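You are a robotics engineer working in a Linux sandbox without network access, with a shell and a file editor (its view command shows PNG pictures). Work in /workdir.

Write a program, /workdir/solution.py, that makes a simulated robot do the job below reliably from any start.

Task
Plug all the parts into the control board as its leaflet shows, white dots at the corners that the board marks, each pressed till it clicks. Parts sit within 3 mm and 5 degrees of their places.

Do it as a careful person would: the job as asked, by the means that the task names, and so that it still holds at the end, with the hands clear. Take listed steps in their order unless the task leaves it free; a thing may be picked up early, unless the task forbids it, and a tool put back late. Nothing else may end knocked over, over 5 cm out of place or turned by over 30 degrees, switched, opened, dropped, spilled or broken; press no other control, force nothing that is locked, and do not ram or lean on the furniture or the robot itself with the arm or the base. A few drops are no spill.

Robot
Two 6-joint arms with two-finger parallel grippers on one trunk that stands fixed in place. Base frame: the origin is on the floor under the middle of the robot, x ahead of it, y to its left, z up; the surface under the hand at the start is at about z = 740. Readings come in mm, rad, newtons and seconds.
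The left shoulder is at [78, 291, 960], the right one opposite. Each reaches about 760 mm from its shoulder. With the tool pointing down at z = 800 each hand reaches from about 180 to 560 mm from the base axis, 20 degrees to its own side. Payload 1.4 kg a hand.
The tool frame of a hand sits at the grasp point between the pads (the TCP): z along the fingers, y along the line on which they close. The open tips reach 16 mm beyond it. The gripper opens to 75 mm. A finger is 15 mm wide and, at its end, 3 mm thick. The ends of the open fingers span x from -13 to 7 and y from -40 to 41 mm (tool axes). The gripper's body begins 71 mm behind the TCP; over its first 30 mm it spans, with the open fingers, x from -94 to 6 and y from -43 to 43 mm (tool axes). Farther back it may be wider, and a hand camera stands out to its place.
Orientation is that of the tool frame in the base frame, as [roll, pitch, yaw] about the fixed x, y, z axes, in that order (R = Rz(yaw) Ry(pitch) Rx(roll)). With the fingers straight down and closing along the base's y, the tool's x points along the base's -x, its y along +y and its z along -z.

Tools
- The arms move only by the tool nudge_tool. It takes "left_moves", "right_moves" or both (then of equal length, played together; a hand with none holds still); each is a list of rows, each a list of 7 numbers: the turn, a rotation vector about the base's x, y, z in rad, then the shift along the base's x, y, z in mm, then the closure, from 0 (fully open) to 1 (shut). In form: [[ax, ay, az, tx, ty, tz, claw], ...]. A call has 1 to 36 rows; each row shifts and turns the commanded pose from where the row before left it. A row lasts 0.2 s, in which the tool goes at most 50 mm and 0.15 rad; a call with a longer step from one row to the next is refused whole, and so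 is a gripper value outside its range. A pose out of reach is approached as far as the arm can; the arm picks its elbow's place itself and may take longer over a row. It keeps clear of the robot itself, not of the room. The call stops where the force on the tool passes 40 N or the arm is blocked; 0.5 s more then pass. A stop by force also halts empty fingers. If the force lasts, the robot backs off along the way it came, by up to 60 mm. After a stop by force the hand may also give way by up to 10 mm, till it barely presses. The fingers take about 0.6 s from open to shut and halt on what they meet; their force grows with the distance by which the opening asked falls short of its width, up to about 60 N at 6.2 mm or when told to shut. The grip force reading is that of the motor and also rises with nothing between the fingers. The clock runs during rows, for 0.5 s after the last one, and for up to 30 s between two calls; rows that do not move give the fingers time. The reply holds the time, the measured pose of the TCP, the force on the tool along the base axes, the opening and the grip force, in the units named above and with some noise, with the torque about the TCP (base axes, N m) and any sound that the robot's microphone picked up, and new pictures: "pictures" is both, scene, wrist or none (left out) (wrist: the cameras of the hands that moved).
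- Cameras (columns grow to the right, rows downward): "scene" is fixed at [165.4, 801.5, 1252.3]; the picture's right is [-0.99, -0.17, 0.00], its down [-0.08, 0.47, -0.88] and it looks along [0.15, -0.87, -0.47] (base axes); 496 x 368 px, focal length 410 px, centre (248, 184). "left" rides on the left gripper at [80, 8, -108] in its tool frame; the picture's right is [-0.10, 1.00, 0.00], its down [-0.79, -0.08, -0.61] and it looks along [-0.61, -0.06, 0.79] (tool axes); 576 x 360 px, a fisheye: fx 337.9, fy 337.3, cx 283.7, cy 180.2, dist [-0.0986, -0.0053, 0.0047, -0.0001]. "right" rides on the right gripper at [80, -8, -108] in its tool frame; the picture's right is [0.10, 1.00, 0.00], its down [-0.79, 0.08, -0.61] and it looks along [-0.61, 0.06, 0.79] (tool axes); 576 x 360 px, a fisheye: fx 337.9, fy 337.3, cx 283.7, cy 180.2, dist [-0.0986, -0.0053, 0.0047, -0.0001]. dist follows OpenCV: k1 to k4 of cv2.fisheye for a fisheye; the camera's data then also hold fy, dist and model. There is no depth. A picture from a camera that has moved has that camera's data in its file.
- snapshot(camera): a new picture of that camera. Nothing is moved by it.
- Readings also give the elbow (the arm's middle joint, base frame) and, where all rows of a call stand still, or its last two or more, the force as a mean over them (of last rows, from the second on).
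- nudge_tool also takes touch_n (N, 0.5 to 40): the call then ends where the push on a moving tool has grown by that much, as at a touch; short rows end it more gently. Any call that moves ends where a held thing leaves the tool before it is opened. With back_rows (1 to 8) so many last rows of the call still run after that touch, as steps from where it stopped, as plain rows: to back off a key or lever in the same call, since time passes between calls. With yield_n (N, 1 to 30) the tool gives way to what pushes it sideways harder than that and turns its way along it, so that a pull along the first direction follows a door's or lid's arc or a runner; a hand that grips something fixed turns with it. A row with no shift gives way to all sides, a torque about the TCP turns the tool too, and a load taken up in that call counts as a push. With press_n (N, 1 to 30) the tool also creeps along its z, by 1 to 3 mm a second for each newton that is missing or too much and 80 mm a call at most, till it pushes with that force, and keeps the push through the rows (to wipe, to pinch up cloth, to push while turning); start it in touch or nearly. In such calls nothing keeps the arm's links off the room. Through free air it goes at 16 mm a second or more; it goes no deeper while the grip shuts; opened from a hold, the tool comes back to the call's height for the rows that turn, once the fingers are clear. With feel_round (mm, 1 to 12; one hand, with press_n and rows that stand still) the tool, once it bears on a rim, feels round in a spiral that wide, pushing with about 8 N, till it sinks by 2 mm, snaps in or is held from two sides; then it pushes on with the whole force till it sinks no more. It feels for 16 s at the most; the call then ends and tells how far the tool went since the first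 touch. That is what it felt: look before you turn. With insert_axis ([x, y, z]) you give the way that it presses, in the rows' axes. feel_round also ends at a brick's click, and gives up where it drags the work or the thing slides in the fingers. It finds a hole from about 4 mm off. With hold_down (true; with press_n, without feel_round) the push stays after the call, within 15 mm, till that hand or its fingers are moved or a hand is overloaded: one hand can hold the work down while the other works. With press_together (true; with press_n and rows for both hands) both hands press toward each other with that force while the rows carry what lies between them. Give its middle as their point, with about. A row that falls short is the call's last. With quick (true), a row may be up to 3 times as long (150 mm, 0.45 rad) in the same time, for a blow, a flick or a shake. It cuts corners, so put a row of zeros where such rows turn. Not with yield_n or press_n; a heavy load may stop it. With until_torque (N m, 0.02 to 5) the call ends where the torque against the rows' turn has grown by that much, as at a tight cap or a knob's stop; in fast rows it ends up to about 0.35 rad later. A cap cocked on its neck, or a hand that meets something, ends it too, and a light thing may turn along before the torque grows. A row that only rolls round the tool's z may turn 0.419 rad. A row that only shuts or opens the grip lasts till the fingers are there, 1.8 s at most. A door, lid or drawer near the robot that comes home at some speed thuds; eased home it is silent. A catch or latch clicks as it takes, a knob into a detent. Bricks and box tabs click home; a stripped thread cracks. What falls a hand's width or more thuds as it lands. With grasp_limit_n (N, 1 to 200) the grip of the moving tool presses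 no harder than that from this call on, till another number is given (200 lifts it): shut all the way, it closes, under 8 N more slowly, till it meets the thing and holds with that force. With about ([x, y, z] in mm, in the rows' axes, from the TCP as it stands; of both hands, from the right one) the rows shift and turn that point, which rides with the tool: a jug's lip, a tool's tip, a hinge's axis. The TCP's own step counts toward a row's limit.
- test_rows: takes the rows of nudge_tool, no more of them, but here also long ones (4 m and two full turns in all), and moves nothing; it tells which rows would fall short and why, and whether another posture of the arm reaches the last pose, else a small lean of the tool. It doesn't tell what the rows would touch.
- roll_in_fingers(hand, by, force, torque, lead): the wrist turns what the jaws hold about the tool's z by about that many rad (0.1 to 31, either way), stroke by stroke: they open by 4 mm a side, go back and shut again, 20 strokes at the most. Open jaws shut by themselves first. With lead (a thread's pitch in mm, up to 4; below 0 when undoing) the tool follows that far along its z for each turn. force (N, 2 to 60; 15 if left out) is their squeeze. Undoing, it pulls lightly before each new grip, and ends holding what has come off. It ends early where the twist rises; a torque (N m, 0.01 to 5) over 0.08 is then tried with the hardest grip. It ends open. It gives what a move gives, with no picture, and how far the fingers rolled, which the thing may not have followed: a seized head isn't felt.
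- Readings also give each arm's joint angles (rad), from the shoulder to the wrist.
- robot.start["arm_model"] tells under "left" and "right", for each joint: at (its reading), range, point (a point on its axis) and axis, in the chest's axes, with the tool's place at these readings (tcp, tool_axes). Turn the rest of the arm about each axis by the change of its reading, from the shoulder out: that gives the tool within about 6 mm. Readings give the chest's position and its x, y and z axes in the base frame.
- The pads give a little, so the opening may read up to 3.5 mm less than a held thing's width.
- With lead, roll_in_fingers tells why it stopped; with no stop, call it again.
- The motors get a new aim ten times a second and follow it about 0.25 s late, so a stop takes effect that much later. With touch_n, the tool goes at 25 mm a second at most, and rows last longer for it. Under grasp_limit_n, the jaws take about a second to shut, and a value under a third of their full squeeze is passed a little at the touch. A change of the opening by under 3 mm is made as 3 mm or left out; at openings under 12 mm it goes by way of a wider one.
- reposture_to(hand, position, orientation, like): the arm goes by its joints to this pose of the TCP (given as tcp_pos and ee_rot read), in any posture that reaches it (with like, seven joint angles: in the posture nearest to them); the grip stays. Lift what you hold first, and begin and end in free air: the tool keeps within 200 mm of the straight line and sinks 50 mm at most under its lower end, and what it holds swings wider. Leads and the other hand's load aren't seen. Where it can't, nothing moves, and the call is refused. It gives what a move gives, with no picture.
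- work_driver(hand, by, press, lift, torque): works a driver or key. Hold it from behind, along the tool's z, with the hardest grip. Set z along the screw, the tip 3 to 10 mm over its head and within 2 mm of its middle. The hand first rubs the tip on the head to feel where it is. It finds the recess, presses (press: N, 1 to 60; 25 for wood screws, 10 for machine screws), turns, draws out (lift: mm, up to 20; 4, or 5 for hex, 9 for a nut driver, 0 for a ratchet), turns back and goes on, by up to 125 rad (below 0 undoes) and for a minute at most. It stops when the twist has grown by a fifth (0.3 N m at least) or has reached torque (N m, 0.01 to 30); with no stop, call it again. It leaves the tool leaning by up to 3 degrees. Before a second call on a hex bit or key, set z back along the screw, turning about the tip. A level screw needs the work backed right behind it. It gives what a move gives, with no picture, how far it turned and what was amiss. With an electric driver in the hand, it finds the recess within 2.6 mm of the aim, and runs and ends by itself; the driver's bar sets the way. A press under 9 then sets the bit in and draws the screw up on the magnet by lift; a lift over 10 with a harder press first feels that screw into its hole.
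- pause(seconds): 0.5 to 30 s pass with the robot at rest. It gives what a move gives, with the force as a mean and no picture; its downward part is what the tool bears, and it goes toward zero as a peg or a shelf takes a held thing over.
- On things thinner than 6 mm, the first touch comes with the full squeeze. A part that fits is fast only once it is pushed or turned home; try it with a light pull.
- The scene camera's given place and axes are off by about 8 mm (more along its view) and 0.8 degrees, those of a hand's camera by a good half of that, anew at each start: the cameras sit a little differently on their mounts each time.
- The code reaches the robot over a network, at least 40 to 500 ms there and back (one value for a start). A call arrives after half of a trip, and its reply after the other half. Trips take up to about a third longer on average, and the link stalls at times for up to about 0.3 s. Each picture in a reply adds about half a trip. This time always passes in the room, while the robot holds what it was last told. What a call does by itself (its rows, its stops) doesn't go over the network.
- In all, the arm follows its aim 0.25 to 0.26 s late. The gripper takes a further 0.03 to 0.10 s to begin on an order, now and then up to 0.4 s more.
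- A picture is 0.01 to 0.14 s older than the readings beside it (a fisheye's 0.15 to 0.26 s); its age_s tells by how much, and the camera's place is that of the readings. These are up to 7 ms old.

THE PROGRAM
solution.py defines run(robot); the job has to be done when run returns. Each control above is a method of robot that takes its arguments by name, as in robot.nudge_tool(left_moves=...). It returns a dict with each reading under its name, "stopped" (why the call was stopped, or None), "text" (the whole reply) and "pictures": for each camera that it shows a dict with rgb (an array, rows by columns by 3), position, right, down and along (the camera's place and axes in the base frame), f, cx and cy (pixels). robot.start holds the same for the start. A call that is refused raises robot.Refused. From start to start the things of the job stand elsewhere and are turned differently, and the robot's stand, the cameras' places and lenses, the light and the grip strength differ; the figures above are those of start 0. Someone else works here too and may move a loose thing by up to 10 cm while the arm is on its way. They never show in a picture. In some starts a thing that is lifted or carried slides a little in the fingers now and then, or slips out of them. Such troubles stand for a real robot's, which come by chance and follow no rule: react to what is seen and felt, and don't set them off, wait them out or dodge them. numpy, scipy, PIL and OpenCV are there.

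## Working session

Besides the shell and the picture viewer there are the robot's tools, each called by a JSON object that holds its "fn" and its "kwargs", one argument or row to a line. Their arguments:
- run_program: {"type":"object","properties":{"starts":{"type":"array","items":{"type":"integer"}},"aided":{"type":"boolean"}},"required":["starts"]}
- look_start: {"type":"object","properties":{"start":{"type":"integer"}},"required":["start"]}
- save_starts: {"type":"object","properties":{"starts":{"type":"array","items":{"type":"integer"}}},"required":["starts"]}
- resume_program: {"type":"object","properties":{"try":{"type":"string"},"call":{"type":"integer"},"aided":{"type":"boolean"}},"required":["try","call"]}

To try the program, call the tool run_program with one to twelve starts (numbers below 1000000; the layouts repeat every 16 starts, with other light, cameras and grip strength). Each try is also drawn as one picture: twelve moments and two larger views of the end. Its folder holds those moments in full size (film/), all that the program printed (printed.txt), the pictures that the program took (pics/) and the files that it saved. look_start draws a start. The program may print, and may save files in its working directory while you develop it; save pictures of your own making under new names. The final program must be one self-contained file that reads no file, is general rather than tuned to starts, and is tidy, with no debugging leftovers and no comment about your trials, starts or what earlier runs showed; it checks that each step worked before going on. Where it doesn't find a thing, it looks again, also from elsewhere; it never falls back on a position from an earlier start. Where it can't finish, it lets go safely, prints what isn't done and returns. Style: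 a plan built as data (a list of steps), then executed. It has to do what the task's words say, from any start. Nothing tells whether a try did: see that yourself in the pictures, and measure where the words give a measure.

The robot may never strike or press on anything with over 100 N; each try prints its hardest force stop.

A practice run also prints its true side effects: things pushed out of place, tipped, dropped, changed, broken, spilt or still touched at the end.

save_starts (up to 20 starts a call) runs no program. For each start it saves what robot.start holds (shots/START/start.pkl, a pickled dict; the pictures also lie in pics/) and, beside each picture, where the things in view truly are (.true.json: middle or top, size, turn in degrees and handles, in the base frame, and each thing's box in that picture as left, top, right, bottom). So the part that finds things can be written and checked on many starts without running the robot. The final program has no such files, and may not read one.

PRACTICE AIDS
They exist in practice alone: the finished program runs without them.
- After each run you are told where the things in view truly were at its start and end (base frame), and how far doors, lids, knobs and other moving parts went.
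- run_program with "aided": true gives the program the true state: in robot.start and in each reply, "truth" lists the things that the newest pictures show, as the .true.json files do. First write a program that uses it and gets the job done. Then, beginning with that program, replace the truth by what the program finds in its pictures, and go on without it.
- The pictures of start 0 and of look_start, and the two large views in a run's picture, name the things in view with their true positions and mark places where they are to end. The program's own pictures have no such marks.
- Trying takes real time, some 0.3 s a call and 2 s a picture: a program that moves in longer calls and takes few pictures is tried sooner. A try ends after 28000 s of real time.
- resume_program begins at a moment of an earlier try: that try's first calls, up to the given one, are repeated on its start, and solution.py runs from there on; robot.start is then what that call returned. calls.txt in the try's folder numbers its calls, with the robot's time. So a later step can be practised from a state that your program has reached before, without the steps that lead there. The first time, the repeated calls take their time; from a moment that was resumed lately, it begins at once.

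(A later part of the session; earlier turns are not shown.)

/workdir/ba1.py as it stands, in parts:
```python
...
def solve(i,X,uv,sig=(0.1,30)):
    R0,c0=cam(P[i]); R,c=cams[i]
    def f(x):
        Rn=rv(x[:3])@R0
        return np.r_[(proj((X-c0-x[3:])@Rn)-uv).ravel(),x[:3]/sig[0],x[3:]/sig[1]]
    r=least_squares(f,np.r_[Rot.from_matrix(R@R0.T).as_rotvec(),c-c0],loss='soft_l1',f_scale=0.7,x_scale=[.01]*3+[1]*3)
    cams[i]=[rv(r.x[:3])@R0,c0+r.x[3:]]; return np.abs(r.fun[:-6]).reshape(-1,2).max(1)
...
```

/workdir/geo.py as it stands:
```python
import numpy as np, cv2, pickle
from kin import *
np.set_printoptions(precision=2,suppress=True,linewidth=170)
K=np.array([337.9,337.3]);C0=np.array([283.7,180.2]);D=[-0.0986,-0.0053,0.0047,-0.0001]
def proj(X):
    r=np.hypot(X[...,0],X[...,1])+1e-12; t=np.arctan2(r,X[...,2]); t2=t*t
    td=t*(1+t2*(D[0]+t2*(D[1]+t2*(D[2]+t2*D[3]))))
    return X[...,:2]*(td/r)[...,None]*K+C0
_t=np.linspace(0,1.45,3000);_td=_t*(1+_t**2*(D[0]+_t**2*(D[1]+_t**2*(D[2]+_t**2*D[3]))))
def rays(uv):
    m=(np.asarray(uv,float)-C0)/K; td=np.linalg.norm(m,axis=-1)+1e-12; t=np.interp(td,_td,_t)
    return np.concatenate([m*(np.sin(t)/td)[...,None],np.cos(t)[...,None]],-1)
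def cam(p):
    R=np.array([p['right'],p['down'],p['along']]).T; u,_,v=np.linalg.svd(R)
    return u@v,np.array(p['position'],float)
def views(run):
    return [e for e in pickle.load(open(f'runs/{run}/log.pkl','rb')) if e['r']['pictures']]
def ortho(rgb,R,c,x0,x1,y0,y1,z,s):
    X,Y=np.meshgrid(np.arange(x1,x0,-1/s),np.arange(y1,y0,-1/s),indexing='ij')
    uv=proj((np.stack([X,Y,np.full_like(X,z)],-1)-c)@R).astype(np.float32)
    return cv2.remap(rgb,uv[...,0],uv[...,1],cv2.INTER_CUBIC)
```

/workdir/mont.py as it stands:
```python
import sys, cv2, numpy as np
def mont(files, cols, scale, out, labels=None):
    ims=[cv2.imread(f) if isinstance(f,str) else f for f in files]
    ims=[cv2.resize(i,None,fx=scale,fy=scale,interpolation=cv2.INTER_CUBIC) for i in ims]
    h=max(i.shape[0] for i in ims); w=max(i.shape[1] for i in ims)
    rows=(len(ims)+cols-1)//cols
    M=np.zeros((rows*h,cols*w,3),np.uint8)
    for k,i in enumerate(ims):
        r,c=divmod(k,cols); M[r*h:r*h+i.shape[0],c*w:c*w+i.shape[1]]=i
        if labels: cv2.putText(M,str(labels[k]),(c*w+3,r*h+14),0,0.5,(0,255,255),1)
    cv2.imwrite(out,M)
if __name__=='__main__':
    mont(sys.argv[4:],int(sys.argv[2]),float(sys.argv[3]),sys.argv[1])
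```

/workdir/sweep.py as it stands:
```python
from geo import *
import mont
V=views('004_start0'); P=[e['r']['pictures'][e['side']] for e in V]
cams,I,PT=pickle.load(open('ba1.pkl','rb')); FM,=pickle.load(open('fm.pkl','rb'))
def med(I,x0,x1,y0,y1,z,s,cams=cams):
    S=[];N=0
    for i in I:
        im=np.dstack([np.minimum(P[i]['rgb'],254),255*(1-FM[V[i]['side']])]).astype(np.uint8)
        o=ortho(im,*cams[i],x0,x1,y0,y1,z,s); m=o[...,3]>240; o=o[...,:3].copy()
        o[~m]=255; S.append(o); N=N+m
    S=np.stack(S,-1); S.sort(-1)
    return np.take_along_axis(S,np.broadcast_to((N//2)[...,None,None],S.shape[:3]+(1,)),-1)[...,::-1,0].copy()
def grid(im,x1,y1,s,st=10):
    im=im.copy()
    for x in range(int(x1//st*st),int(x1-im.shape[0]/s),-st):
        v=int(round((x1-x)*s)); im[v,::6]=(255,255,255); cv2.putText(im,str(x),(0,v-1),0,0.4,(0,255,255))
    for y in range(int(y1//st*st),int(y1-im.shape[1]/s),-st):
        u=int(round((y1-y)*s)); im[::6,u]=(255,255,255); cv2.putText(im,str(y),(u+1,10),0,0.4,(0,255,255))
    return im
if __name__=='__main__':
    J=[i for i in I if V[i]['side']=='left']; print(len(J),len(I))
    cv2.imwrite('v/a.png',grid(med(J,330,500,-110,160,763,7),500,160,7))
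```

View /workdir/v/a.png

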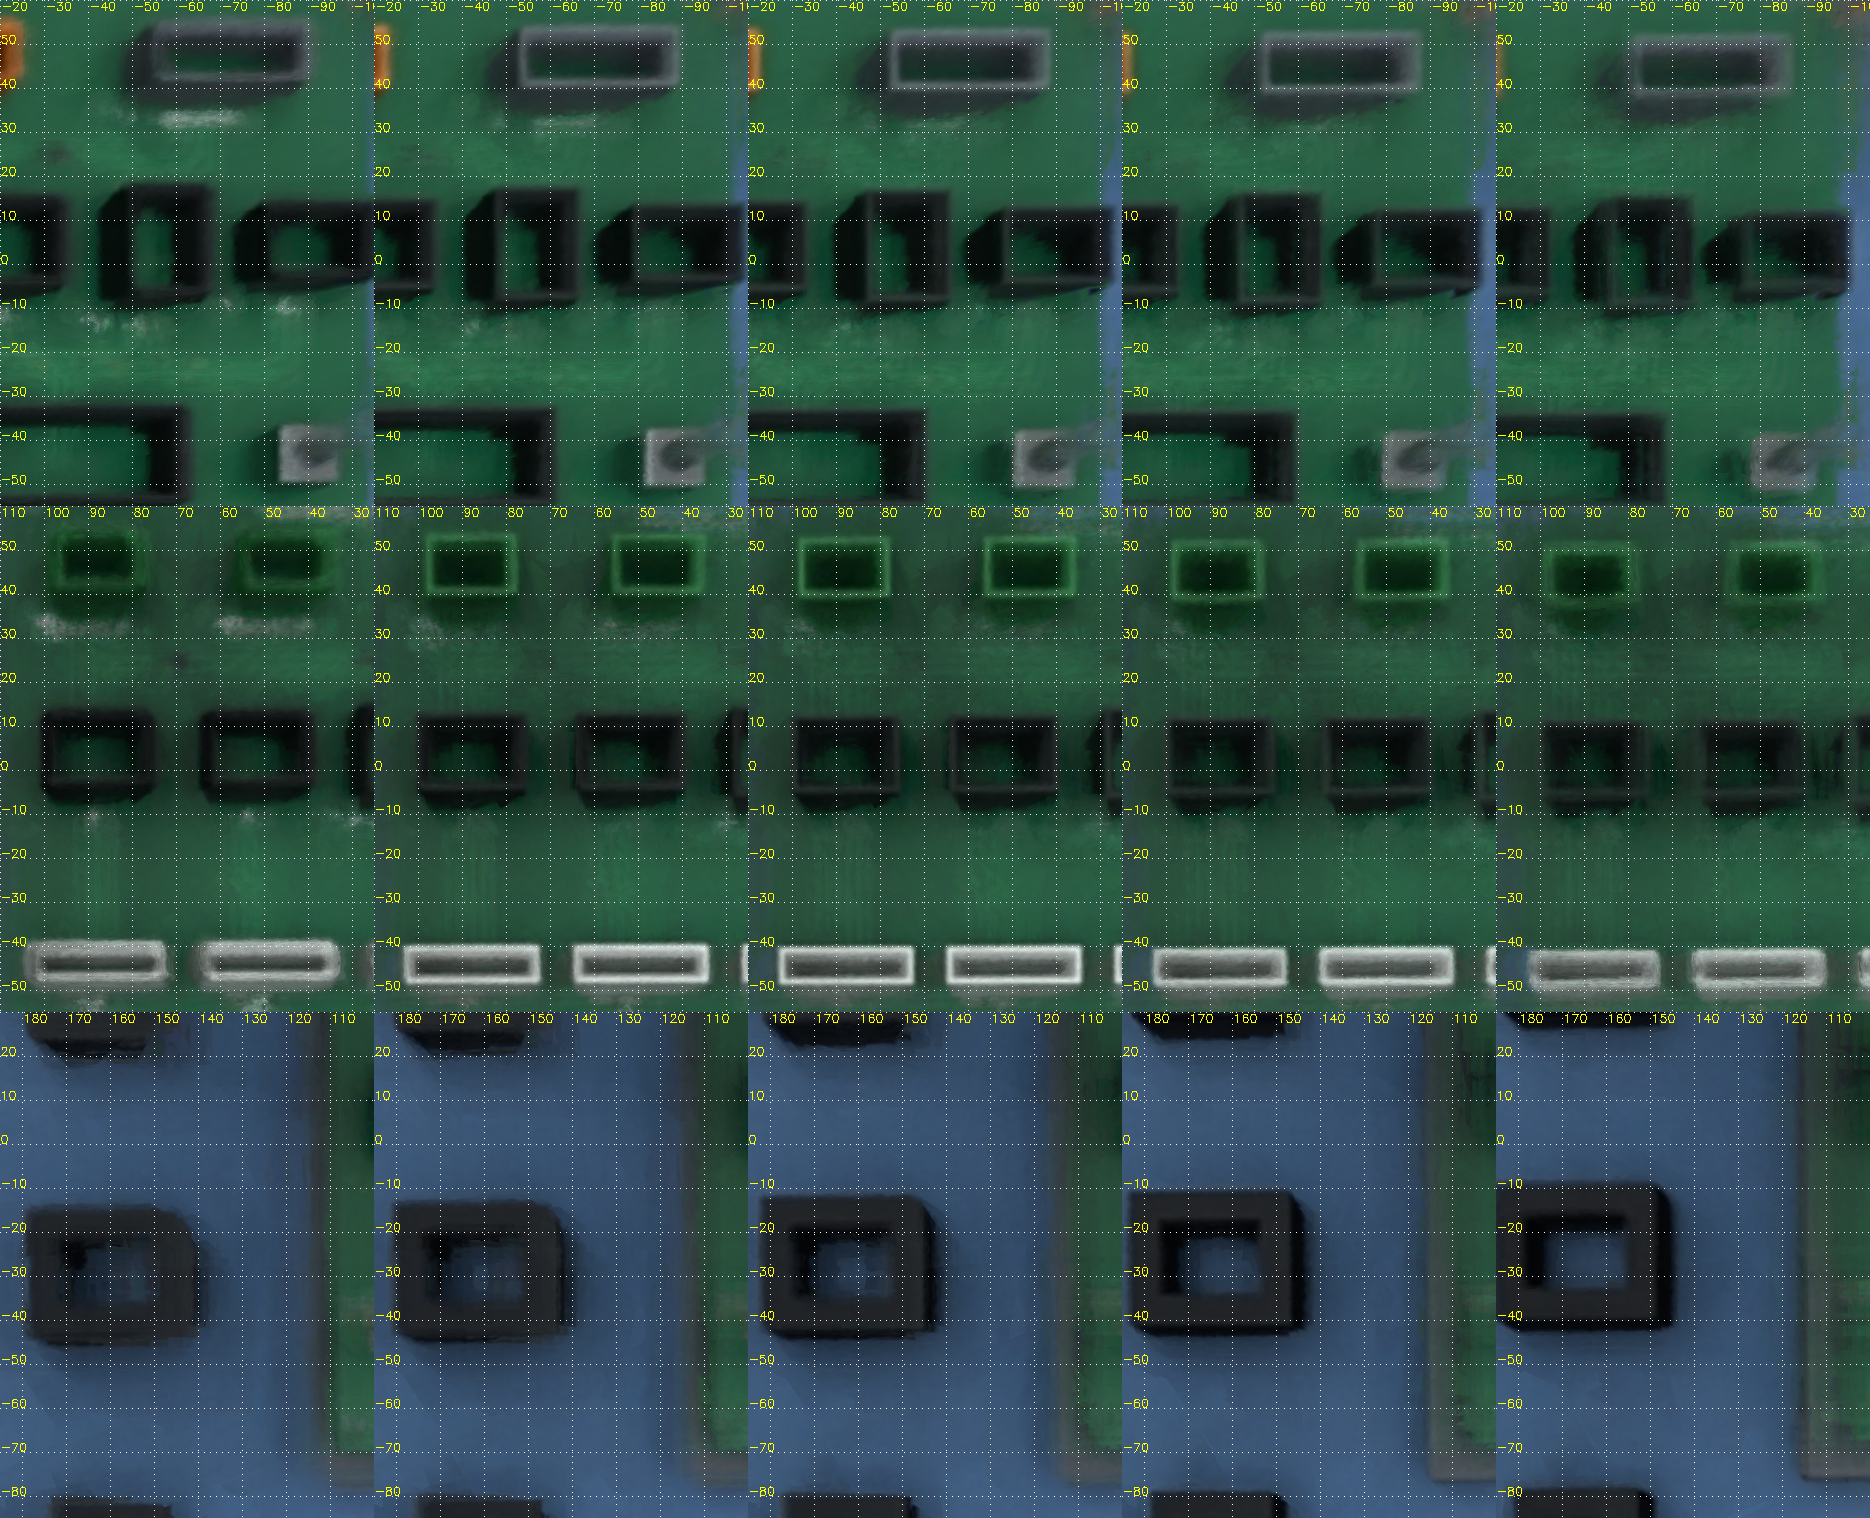

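```bash
mkdir -p /workdir/src; cd /workdir; cat > src/a_head.py <<'E'
"""Plugs the fifteen loose parts into the control board in the order of its leaflet.

Lengths are in mm. Poses are 4 x 4 matrices. The bench frame has its origin on the blue mat under
the middle of the board, x away from the robot, y to its left and z up.
"""
import functools
import itertools
from collections import namedtuple

import cv2
import numpy as np
from scipy.optimize import least_squares
from scipy.spatial.transform import Rotation

DEG = np.pi / 180


# ---------------------------------------------------------------- poses

def turn(vector):
    return cv2.Rodrigues(np.array(vector, float))[0]


def turn_vector(rotation):
    return Rotation.from_matrix(rotation).as_rotvec()


def pose(rotation=None, place=(0, 0, 0)):
    result = np.eye(4)
    if rotation is not None:
        result[:3, :3] = rotation
    result[:3, 3] = place
    return result


def shift(x=0.0, y=0.0, z=0.0):
    return pose(None, (x, y, z))


def spin(axis, degrees):
    return pose(turn(np.eye(3)["xyz".index(axis)] * degrees * DEG))


def inverse(frame):
    return pose(frame[:3, :3].T, -frame[:3, :3].T @ frame[:3, 3])


def carry(frame, points):
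    return np.asarray(points, float) @ frame[:3, :3].T + frame[:3, 3]


def moved(frame, twist):
    """The frame turned about its own origin and shifted, both along the outer axes."""
    return pose(turn(twist[:3]) @ frame[:3, :3], frame[:3, 3] + twist[3:])


def twist_between(start, end):
    return np.r_[turn_vector(end[:3, :3] @ start[:3, :3].T), end[:3, 3] - start[:3, 3]]


def apart(a, b):
    """Distance in mm and angle in degrees between two poses."""
    twist = twist_between(a, b)
    return np.linalg.norm(twist[3:]), np.linalg.norm(twist[:3]) / DEG
E
cat > src/b_shapes.py <<'E'


# ---------------------------------------------------------------- shapes

class Shape:
    """A rigid set of boxes and upright cylinders: (material, x range, y range, z range, round)."""

    def __init__(self, solids):
        self.materials = np.array([MATERIALS.index(s[0]) for s in solids])
        self.low = np.array([[r[0] for r in s[1:4]] for s in solids], float)
        self.high = np.array([[r[1] for r in s[1:4]] for s in solids], float)
        self.round = [len(s) > 4 for s in solids]
        steps = np.array(list(itertools.product((0, 0.5, 1), repeat=3)))
        self.lattice = self.low[:, None] + steps * (self.high - self.low)[:, None]


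def box(material, x, y, size_x, size_y, bottom, top):
    return material, (x - size_x / 2, x + size_x / 2), (y - size_y / 2, y + size_y / 2), (bottom, top)


def cylinder(material, x, y, diameter, bottom, top):
    return box(material, x, y, diameter, diameter, bottom, top) + (True,)


def walls(material, x, y, size_x, size_y, thickness, bottom, top):
    """Four walls round an opening of the given size."""
    return [solid for side in (-1, 1) for solid in (
        box(material, x + side * (size_x + thickness) / 2, y, thickness, size_y + 2 * thickness, bottom, top),
        box(material, x, y + side * (size_y + thickness) / 2, size_x, thickness, bottom, top))]
E
cat > src/d_render.py <<'E'


# ---------------------------------------------------------------- drawing what a camera should see

class Lens:
    """The fisheye of a hand camera."""

    def __init__(self, picture):
        self.focus = np.array([picture["f"], picture["fy"]])
        self.centre = np.array([picture["cx"], picture["cy"]])
        self.dist = np.r_[picture["dist"][::-1], 1.0]
        self.size = np.array(picture["rgb"].shape[1::-1])
        self.grids = {}

    def project(self, points):
        radius = np.hypot(points[..., 0], points[..., 1]) + 1e-9
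        angle = np.minimum(np.arctan2(radius, points[..., 2]), 1.6)
        bent = angle * np.polyval(self.dist, angle * angle)
        return points[..., :2] * (bent / radius)[..., None] * self.focus + self.centre

    def rays(self, pixels):
        flat = (pixels - self.centre) / self.focus
        bent = np.linalg.norm(flat, axis=-1) + 1e-9
        angles = np.linspace(0, 1.6, 2000)
        angle = np.interp(bent, angles * np.polyval(self.dist, angles ** 2), angles)
        return np.concatenate([flat * (np.sin(angle) / bent)[..., None], np.cos(angle)[..., None]], -1)

    def grid(self, scale):
        """Per pixel of the scaled picture: a jittered ray, and how the pixel follows a point at distance 1."""
        if scale not in self.grids:
            width, height = (self.size * scale).astype(int)
            pixels = np.stack(np.meshgrid(np.arange(width), np.arange(height)), -1)
            jitter = (pixels @ [[0.7549, 0.5698], [0.5698, 0.2451]]) % 1
            rays = self.rays((pixels + jitter) / scale - 0.5)
            slope = np.stack([self.project(rays + e * 1e-4) - self.project(rays) for e in np.eye(3)], -1)
            self.grids[scale] = rays.astype(np.float32), (slope * 1e4 * scale).astype(np.float32)
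        return self.grids[scale]


def enter_box(origin, rays, low, high):
    """Distance at which each ray enters the box (inf where it misses) and the axis of that face."""
    a = [(low[k] - origin[k]) / rays[k] for k in range(3)]
    b = [(high[k] - origin[k]) / rays[k] for k in range(3)]
    x, y, z = map(np.minimum, a, b)
    near = np.maximum(np.maximum(x, y), z)
    far = functools.reduce(np.minimum, map(np.maximum, a, b))
    return np.where((near < far) & (near > 0), near, np.inf), np.where(z == near, 2, y == near)


def enter_cylinder(origin, rays, low, high):
    x, y = origin[0] - (low[0] + high[0]) / 2, origin[1] - (low[1] + high[1]) / 2
    square = rays[0] ** 2 + rays[1] ** 2
    middle = -(x * rays[0] + y * rays[1]) / square
    half = np.sqrt(np.maximum(middle ** 2 - (x * x + y * y - ((high[0] - low[0]) / 2) ** 2) / square, 0))
    a, b = (low[2] - origin[2]) / rays[2], (high[2] - origin[2]) / rays[2]
    cap = np.minimum(a, b)
    near, far = np.maximum(cap, middle - half), np.minimum(np.maximum(a, b), middle + half)
    return np.where((near < far) & (near > 0), near, np.inf), 2 * (cap == near)


Drawing = namedtuple("Drawing", "face depth body material upward")


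def draw(lens, camera, bodies, window, scale):
    """Casts the rays of a window (left, top, right, bottom) at (shape, pose) pairs.

    Gives each pixel's face and depth, and each face's body, material and slope. Face 0 is the void.
    """
    left, top, right, bottom = (int(edge * scale) for edge in window)
    rays = lens.grid(scale)[0][top:bottom, left:right]
    face = np.zeros(rays.shape[:2], np.int32)
    depth = np.full(rays.shape[:2], 1e4, np.float32)
    owners, materials, upward = [-1], [0], [0.0]
    for index, (shape, frame) in enumerate(bodies):
        view = inverse(camera) @ frame
        pixels = (lens.project(carry(view, shape.lattice)) + 0.5) * scale - (left, top)
        low, high = pixels.min(1), pixels.max(1)
        pad = 1 + 0.04 * (high - low).max(1, keepdims=True)
        low, high = (np.clip(edge, 0, face.shape[::-1]).astype(int) for edge in (low - pad, high + pad + 1))
        seen = np.flatnonzero((high > low).all(1))
        if not len(seen):
            continue
        first, last = low[seen].min(0), high[seen].max(0)
        patch = rays[first[1]:last[1], first[0]:last[0]]
        local = (view[:3, :3].T.astype(np.float32) @ patch.reshape(-1, 3).T + 1e-9).reshape(3, *patch.shape[:2])
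        origin = inverse(view)[:3, 3].tolist()
        for k in seen:
            (u0, v0), (u1, v1) = low[k], high[k]
            part = local[:, v0 - first[1]:v1 - first[1], u0 - first[0]:u1 - first[0]]
            enter = enter_cylinder if shape.round[k] else enter_box
            distance, axis = enter(origin, part, shape.low[k].tolist(), shape.high[k].tolist())
            nearer = distance < depth[v0:v1, u0:u1]
            np.copyto(depth[v0:v1, u0:u1], distance, where=nearer)
            np.copyto(face[v0:v1, u0:u1], axis + len(owners), where=nearer)
            owners += [index] * 3
            materials += [shape.materials[k]] * 3
            upward += list(frame[2, :3] * np.where(origin > shape.low[k], 1, -1))
    return Drawing(face, depth, np.array(owners), np.array(materials), np.array(upward))
E
cat > dev.py <<'E'
import glob,pickle,sys,time,warnings
import mont
def load(skip=()):
    src=''.join(open(f).read() for f in sorted(glob.glob('/workdir/src/*.py')) if f.split('/')[-1][0] not in skip)
    open('/workdir/built.py','w').write(src)
load()
from built import *
np.set_printoptions(precision=2,suppress=True,linewidth=170)
def views(run):
    return [e for e in pickle.load(open(f'/workdir/runs/{run}/log.pkl','rb')) if e['r']['pictures']]
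def campose(p):
    u,_,v=np.linalg.svd(np.array([p['right'],p['down'],p['along']]).T); return pose(u@v,p['position'])
def toolpose(r,side): return pose(Rotation.from_euler('xyz',r[side+'_ee_rot']).as_matrix(),r[side+'_tcp_pos'])
def overlay(lens,rgb,camera,bodies,window=(0,0,576,360),k=2):
    d=draw(lens,camera,bodies,window,2); im=cv2.resize(rgb[window[1]:window[3],window[0]:window[2]],None,fx=2,fy=2,interpolation=cv2.INTER_CUBIC)[...,::-1].copy()
    f=d.face; e=(f!=np.roll(f,1,0))|(f!=np.roll(f,1,1)); e&=(np.indices(f.shape).sum(0)%2==0); im[e]=(255,0,255)
    return im
E
python3 - <<'E'
import pickle,numpy as np
from sweep import *
C,I=pickle.load(open('ba2.pkl','rb'))
cv2.imwrite('v/a.png',grid(med(I,-230,200,-380,380,-11.5,2.4,C),200,380,2.4,20))
E
```

```text
(no output)
```

View /workdir/v/a.png

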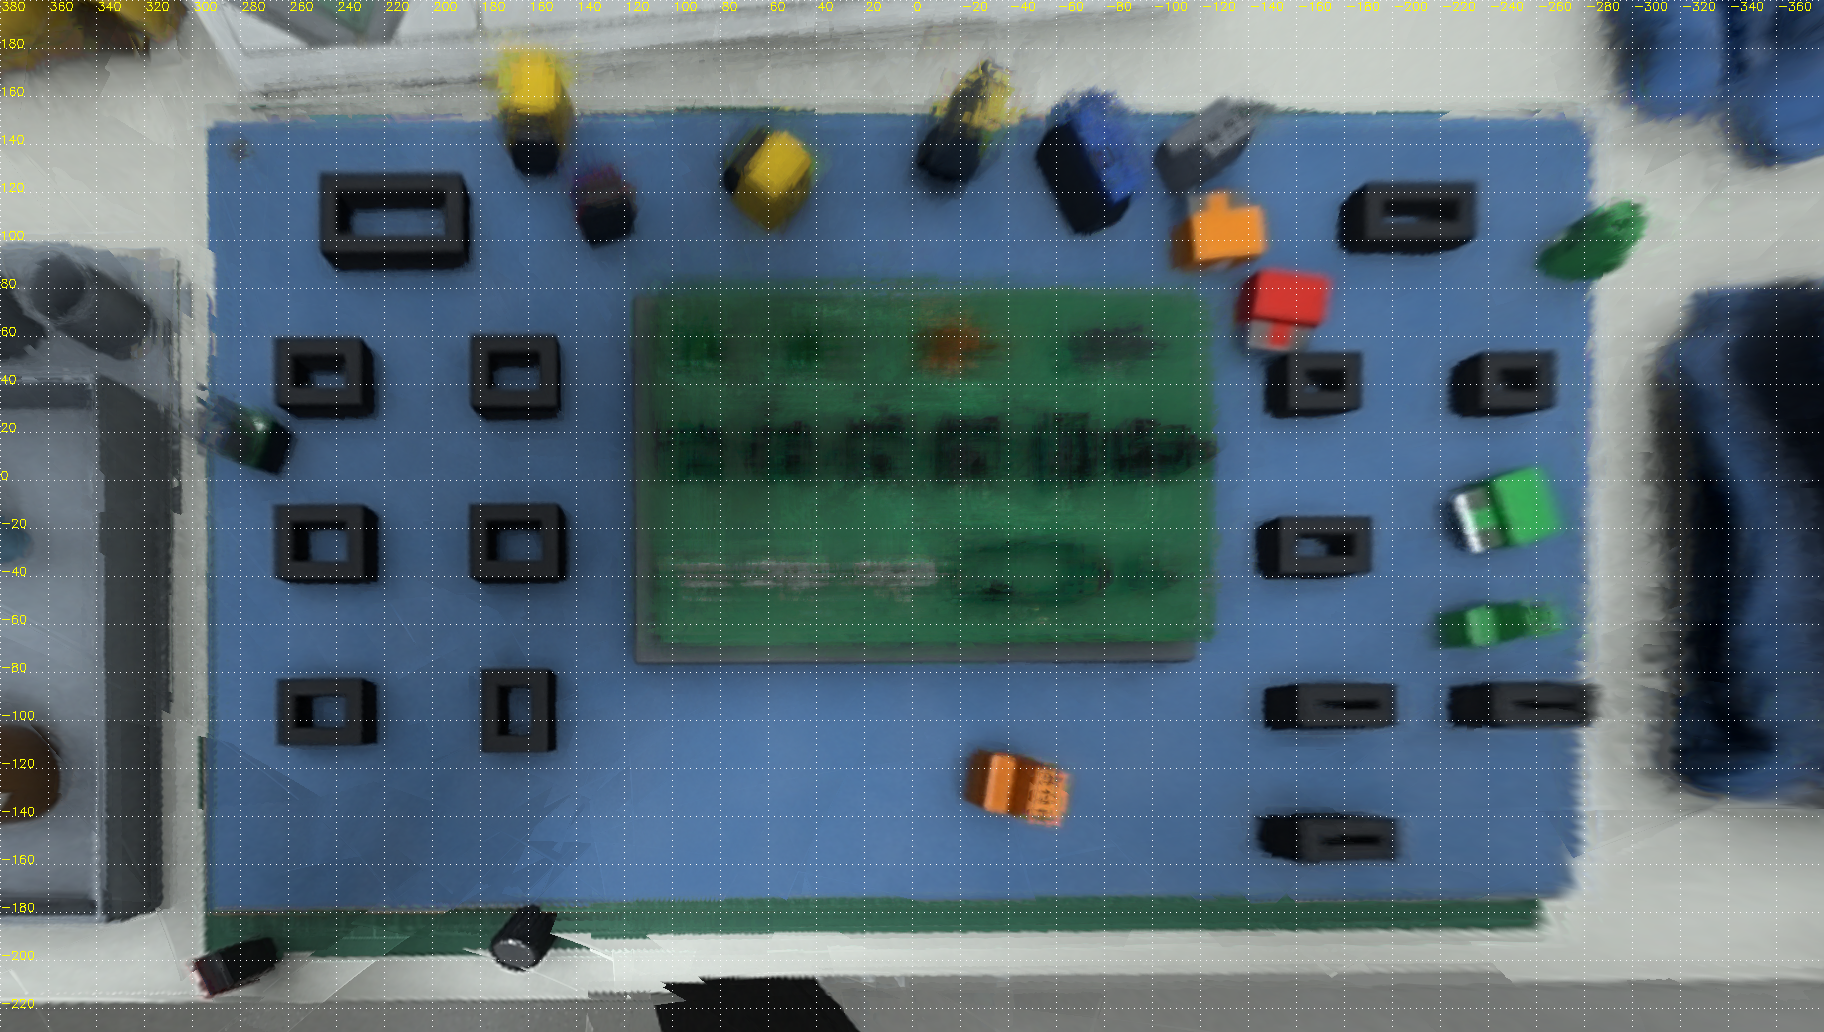

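```bash
cd /workdir; cat > src/e_compare.py <<'E'


# ---------------------------------------------------------------- comparing a picture with a drawing

def blur(image, sigma):
    if sigma < 4:
        return cv2.GaussianBlur(image, (0, 0), sigma)
    size = image.shape[1::-1]
    small = cv2.resize(image, (size[0] // 4 + 1, size[1] // 4 + 1), interpolation=cv2.INTER_AREA)
    return cv2.resize(cv2.GaussianBlur(small, (0, 0), sigma / 4), size)


class Shot:
    """A picture of a hand camera, white-balanced, with the pixels that the robot does not hide."""

    def __init__(self, lens, rgb, clear, softness=0.9, balance=1.0):
        self.lens, self.softness = lens, softness
        self.image = rgb.astype(np.float32) * np.float32(balance)
        self.clear = clear.astype(np.float32)
        self.whole = (0, 0, *lens.size)
        self.scaled = {}

    def patch(self, window, scale):
        if scale not in self.scaled:
            method = cv2.INTER_AREA if scale < 1 else cv2.INTER_LINEAR
            self.scaled[scale] = [cv2.resize(layer, None, fx=scale, fy=scale, interpolation=method)
                                  for layer in (self.image, self.clear)]
        left, top, right, bottom = (int(edge * scale) for edge in window)
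        return [layer[top:bottom, left:right] for layer in self.scaled[scale]]


def nominal_colours(drawing):
    light = np.interp(drawing.upward, (-1, 0, 1), (0.3, 0.52, 1.0))
    return (COLOURS[drawing.material] * light[:, None]).astype(np.float32)


def paint(shot, drawing, window, scale, smooth, reach):
    """Colours a drawing like the picture: one colour for like faces, and slowly changing light.

    Gives the smoothed picture, the coloured drawing and the trust in each pixel.
    """
    image, clear = shot.patch(window, scale)
    image = blur(image, smooth)
    sigma = np.hypot(smooth, shot.softness * scale)
    clear = cv2.erode(clear * (drawing.face > 0), np.ones((2 * int(sigma) + 3,) * 2))
    colours = nominal_colours(drawing)
    kinds = (drawing.body * len(MATERIALS) + drawing.material) * 3 + np.arange(len(colours)) % 3
    kinds = np.unique(kinds, return_inverse=True)[1]
    groups, trust = kinds[drawing.face].ravel(), clear
    for step in range(3):
        model, weight = blur(colours[drawing.face], sigma), cv2.merge([trust + 1e-4] * 3)
        model *= blur(image * weight, reach) / blur(model * weight, reach)
        error = blur(cv2.transform((image - model) ** 2, np.ones((1, 3))), 1.5)
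        trust = clear / (1 + error / (1500 if step < 2 else 500))
        if step < 2:
            seen, drawn = (np.stack([np.bincount(groups, layer.ravel(), kinds.max() + 1)
                                     for layer in cv2.split(blur(source * weight, sigma))], 1)
                           for source in (image, model))
            colours *= np.clip((seen + 400) / (drawn + 400), 0.5, 2)[kinds].astype(np.float32)
    return image, model, trust


def pull(shot, camera, bodies, movers, pivot, window, scale, smooth=0.8, reach=8):
    """Normal equations for the twist about the pivot that brings the moving bodies onto the picture.

    Also gives how well their edges agree with it, from 0 to 1.
    """
    drawing = draw(shot.lens, camera, bodies, window, scale)
    image, model, trust = paint(shot, drawing, window, scale, smooth, reach)
    kernel = np.ones((2 * int(1.5 * np.hypot(smooth, shot.softness * scale) + 0.5) + 1,) * 2)
    moving = np.isin(drawing.body, movers)[drawing.face]
    depth = cv2.erode(np.where(moving, drawing.depth, np.float32(1e4)), kernel)
    hidden = cv2.erode(np.where(moving, np.float32(1e4), drawing.depth), kernel) < depth - 8
    along_u, along_v = (cv2.Sobel(model, -1, a, 1 - a, scale=1 / 8) for a in (1, 0))
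    strength = cv2.transform(along_u ** 2 + along_v ** 2, np.ones((1, 3)))
    rows, columns = np.nonzero((strength > 6) & (trust > 0.01) & (depth < 2000) & ~hidden)
    if len(rows) < 30:
        return np.zeros((6, 6)), np.zeros(6), 0.0
    rays, slopes = (g[rows + int(window[1] * scale), columns + int(window[0] * scale)] for g in shot.lens.grid(scale))
    depth, weight = depth[rows, columns, None], trust[rows, columns, None]
    slopes = slopes @ camera[:3, :3].T / depth[..., None]
    arms = carry(camera, rays * depth) - pivot
    flow = np.concatenate([np.cross(arms[:, None], slopes), slopes], -1)
    gradient = np.stack([along_u[rows, columns], along_v[rows, columns]], -1)
    jacobian = (-gradient @ flow).reshape(-1, 6)
    weighted = jacobian * np.repeat(weight, 3, 0)
    seen = np.stack([cv2.Sobel(image, -1, a, 1 - a, scale=1 / 8)[rows, columns] for a in (1, 0)], -1)
    norms = [np.sqrt((g ** 2).sum((1, 2)) + 4) for g in (gradient, seen)]
    agreement = np.average((gradient * seen).sum((1, 2)) / norms[0] / norms[1], weights=np.minimum(norms[0], 20))
    noise = 3000 * max(scale, 1) ** 2
    return (weighted.T @ jacobian / noise, weighted.T @ (image - model)[rows, columns].ravel() / noise, agreement)


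def locate_camera(shot, guess, bodies, doubt, scales=(0.5, 0.5, 1, 1)):
    """Moves a guess of the camera's pose until the bench fits the picture.

    doubt is the guess's spread in degrees and mm. Gives the pose, the information that the picture
    holds about it and the agreement.
    """
    prior = np.diag(np.repeat([1 / (doubt[0] * DEG) ** 2, 1 / doubt[1] ** 2], 3))
    camera = guess
    for scale in scales:
        information, gradient, agreement = pull(shot, camera, bodies, range(len(bodies)), camera[:3, 3],
                                                shot.whole, scale)
        step = np.linalg.solve(information + prior, -gradient - prior @ twist_between(guess, camera))
        camera = moved(camera, step * (1.5 if scale < 1 else 1.15))
    return camera, information, agreement
E
cat > src/c_model.py <<'E'
PALETTE = dict(void=(120,120,120), table=(200,203,200), cutting=(45,90,75), mat=(72,110,160), wood=(170,130,80), plate=(85,88,92), pcb=(44,104,70),
  black=(40,41,44), white=(225,228,230), label=(130,165,150), green=(60,150,75), orange=(225,130,45), grey=(110,115,125), metal=(150,150,152),
  yellow=(215,180,35), red=(205,50,50), blue=(35,60,150))
MATERIALS=list(PALETTE); COLOURS=np.array(list(PALETTE.values()),float)
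E
cat > bm.py <<'E'
from dev import *
B=dict(z=19.,rim=7.7,wall=1.5,plate=6.,nh=8.,nw=6.,thick=1.6,xn=-44.,xm=4.,xf=46.,dot=4.6,mx0=-180.,mx1=160.,my0=-300.,my1=300.,cx0=-202.,cx1=165.,cy0=-305.,cy1=305.,tx=-235.,potw=13.,poth=7.,sh=22.,shd=6.,py=110.,px=70.)
SO=dict(f1=('white','xn',88,6,27.5,0),f2=('white','xn',50,6,27.5,0),f3=('white','xn',12,6,27.5,0),cpu=('black','xn',-37,19,45,1),
 k1=('black','xm',88,15,21,0),k2=('black','xm',52,15,21,0),d1=('black','xm',16,17.5,22.5,1),d2=('black','xm',-20,17.5,22.5,1),reg=('black','xm',-56,22.5,15.5,1),rx=('black','xm',-90,14.5,20.5,1),
 t1=('green','xf',88,10.5,18,1),t2=('green','xf',47,10.5,18,1),t3=('orange','xf',-8.5,10.5,25.5,1),t4=('grey','xf',-70,10.5,33,1))
DOT=dict(t1=(38,100.9),t2=(38,60.3),t3=(38,8.1),t4=(38,-50.1),d1=(-8.2,31),d2=(-8,-5.2),reg=(-10.5,-44.9),rx=(-6.6,-75.8),cpu=(-57.2,-10.4))
for k,v in SO.items(): B[k+'y'],B[k+'a'],B[k+'b']=map(float,v[2:5])
for k,v in DOT.items(): B[k+'dx'],B[k+'dy']=v
B['poty']=-88.5
NE=[(110,220,20,47),(45,168,18,23),(45,248,16,22),(-27,168,18,23),(-27,248,16,22),(-95,168,22,16),(-95,248,14,21),(110,-208,11,34),(42,-168,11,18),(42,-248,11,18),(-27,-168,11,26),(-94,-172,6,28),(-94,-250,6,28),(-149,-172,6,28)]
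for i,n in enumerate(NE):
    for a,v in zip('xyab',n): B[f'n{i}{a}']=float(v)
def bench(B):
    z=B['z']
    S=[('table',(B['tx'],330),(-560,560),(-40,-10)),('cutting',(B['cx0'],B['cx1']),(B['cy0'],B['cy1']),(-10,-8)),('wood',(B['mx0'],B['mx1']),(B['my0'],B['my1']),(-8,-3)),('mat',(B['mx0'],B['mx1']),(B['my0'],B['my1']),(-3,0)),
       box('plate',0,0,152,232,0,B['plate']),box('pcb',0,0,2*B['px'],2*B['py'],z-B['thick'],z)]
    for k,v in SO.items(): S+=walls(v[0],B[v[1]],B[k+'y'],B[k+'a'],B[k+'b'],B['wall'],z,z+B['rim'])
    for k in DOT: S.append(cylinder('white',B[k+'dx'],B[k+'dy'],B['dot'],z,z+.1))
    for k,(x,w) in dict(f1=(-52.5,11),f2=(-52.5,11),f3=(-52.5,11),cpu=(-58.8,11),k1=(-8.7,7),k2=(-8.7,7),d1=(-9.7,17),d2=(-9.7,17),reg=(-12,8),rx=(-7.8,7.5),t1=(35.8,22),t2=(35.8,22),t3=(36,20),t4=(36,24)).items():
        S.append(box('label',x,B[k+'y'],3.8,w,z,z+.05))
    S.append(box('label',63,20,3.5,61,z,z+.05))
    S+=[box('metal',B['xn'],B['poty'],B['potw'],B['potw'],z,z+B['poth']),cylinder('metal',B['xn'],B['poty'],B['shd'],z,z+B['sh'])]
    for i in range(len(NE)): S+=walls('black',*[B[f'n{i}{a}'] for a in 'xyab'],B['nw'],0,B['nh'])
    return Shape(S)
V=views('004_start0'); P=[e['r']['pictures'][e['side']] for e in V]; lens=Lens(P[0]); FM,=pickle.load(open('fm.pkl','rb'))
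vig=np.hypot(*(np.indices((360,576))-np.array([180,284])[:,None,None]))<315
def shot(i): return Shot(lens,P[i]['rgb'],(FM[V[i]['side']]==0)&vig,0.6 if V[i]['side']=='left' else 1.4)
if __name__=='__main__':
    C,I=pickle.load(open('ba2.pkl','rb')); bod=[(bench(B),np.eye(4))]; ims=[]
    for i in I[:8]:
        c=pose(C[i][0],C[i][1]+[0,0,19]); s=shot(i); t=time.time()
        c2,H,a=locate_camera(s,c,bod,(3,10)); t=time.time()-t
        c3,H,a3=locate_camera(s,moved(c,np.array([.02,-.015,.01,2,2,-2])),bod,(3,10),(.25,.25,.25,.5,.5,1,1))
        print(i,np.round(apart(c,c2),2),np.round(apart(c2,c3),2),round(a,2),round(a3,2),round(t,2),np.sqrt(np.diag(np.linalg.inv(H)))*([57]*3+[1]*3))
        ims.append(overlay(lens,P[i]['rgb'],c2,bod))
    mont.mont(ims[:2],1,1.3,'v/a.png')
E
python3 bm.py
```

```text
0 [2.3  0.49] [1.  0.2] 0.62 0.63 0.6 [0.03 0.03 0.02 0.12 0.13 0.13]
1 [2.44 0.58] [0.54 0.12] 0.69 0.7 0.27 [0.02 0.03 0.02 0.1  0.13 0.09]
2 [1.25 0.3 ] [0.06 0.01] 0.69 0.69 0.36 [0.02 0.01 0.02 0.06 0.07 0.07]
3 [1.71 0.46] [0.03 0.  ] 0.73 0.73 0.34 [0.02 0.03 0.02 0.06 0.09 0.1 ]
4 [3.75 1.13] [0.09 0.02] 0.67 0.67 0.31 [0.02 0.04 0.02 0.13 0.09 0.1 ]
5 [3.15 0.74] [0.2  0.05] 0.63 0.63 0.24 [0.04 0.03 0.03 0.13 0.17 0.16]
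6 [1.78 0.32] [0.12 0.02] 0.7 0.7 0.22 [0.02 0.02 0.02 0.1  0.1  0.13]
7 [0.88 0.29] [0.01 0.  ] 0.73 0.73 0.31 [0.02 0.02 0.02 0.05 0.09 0.08]
```

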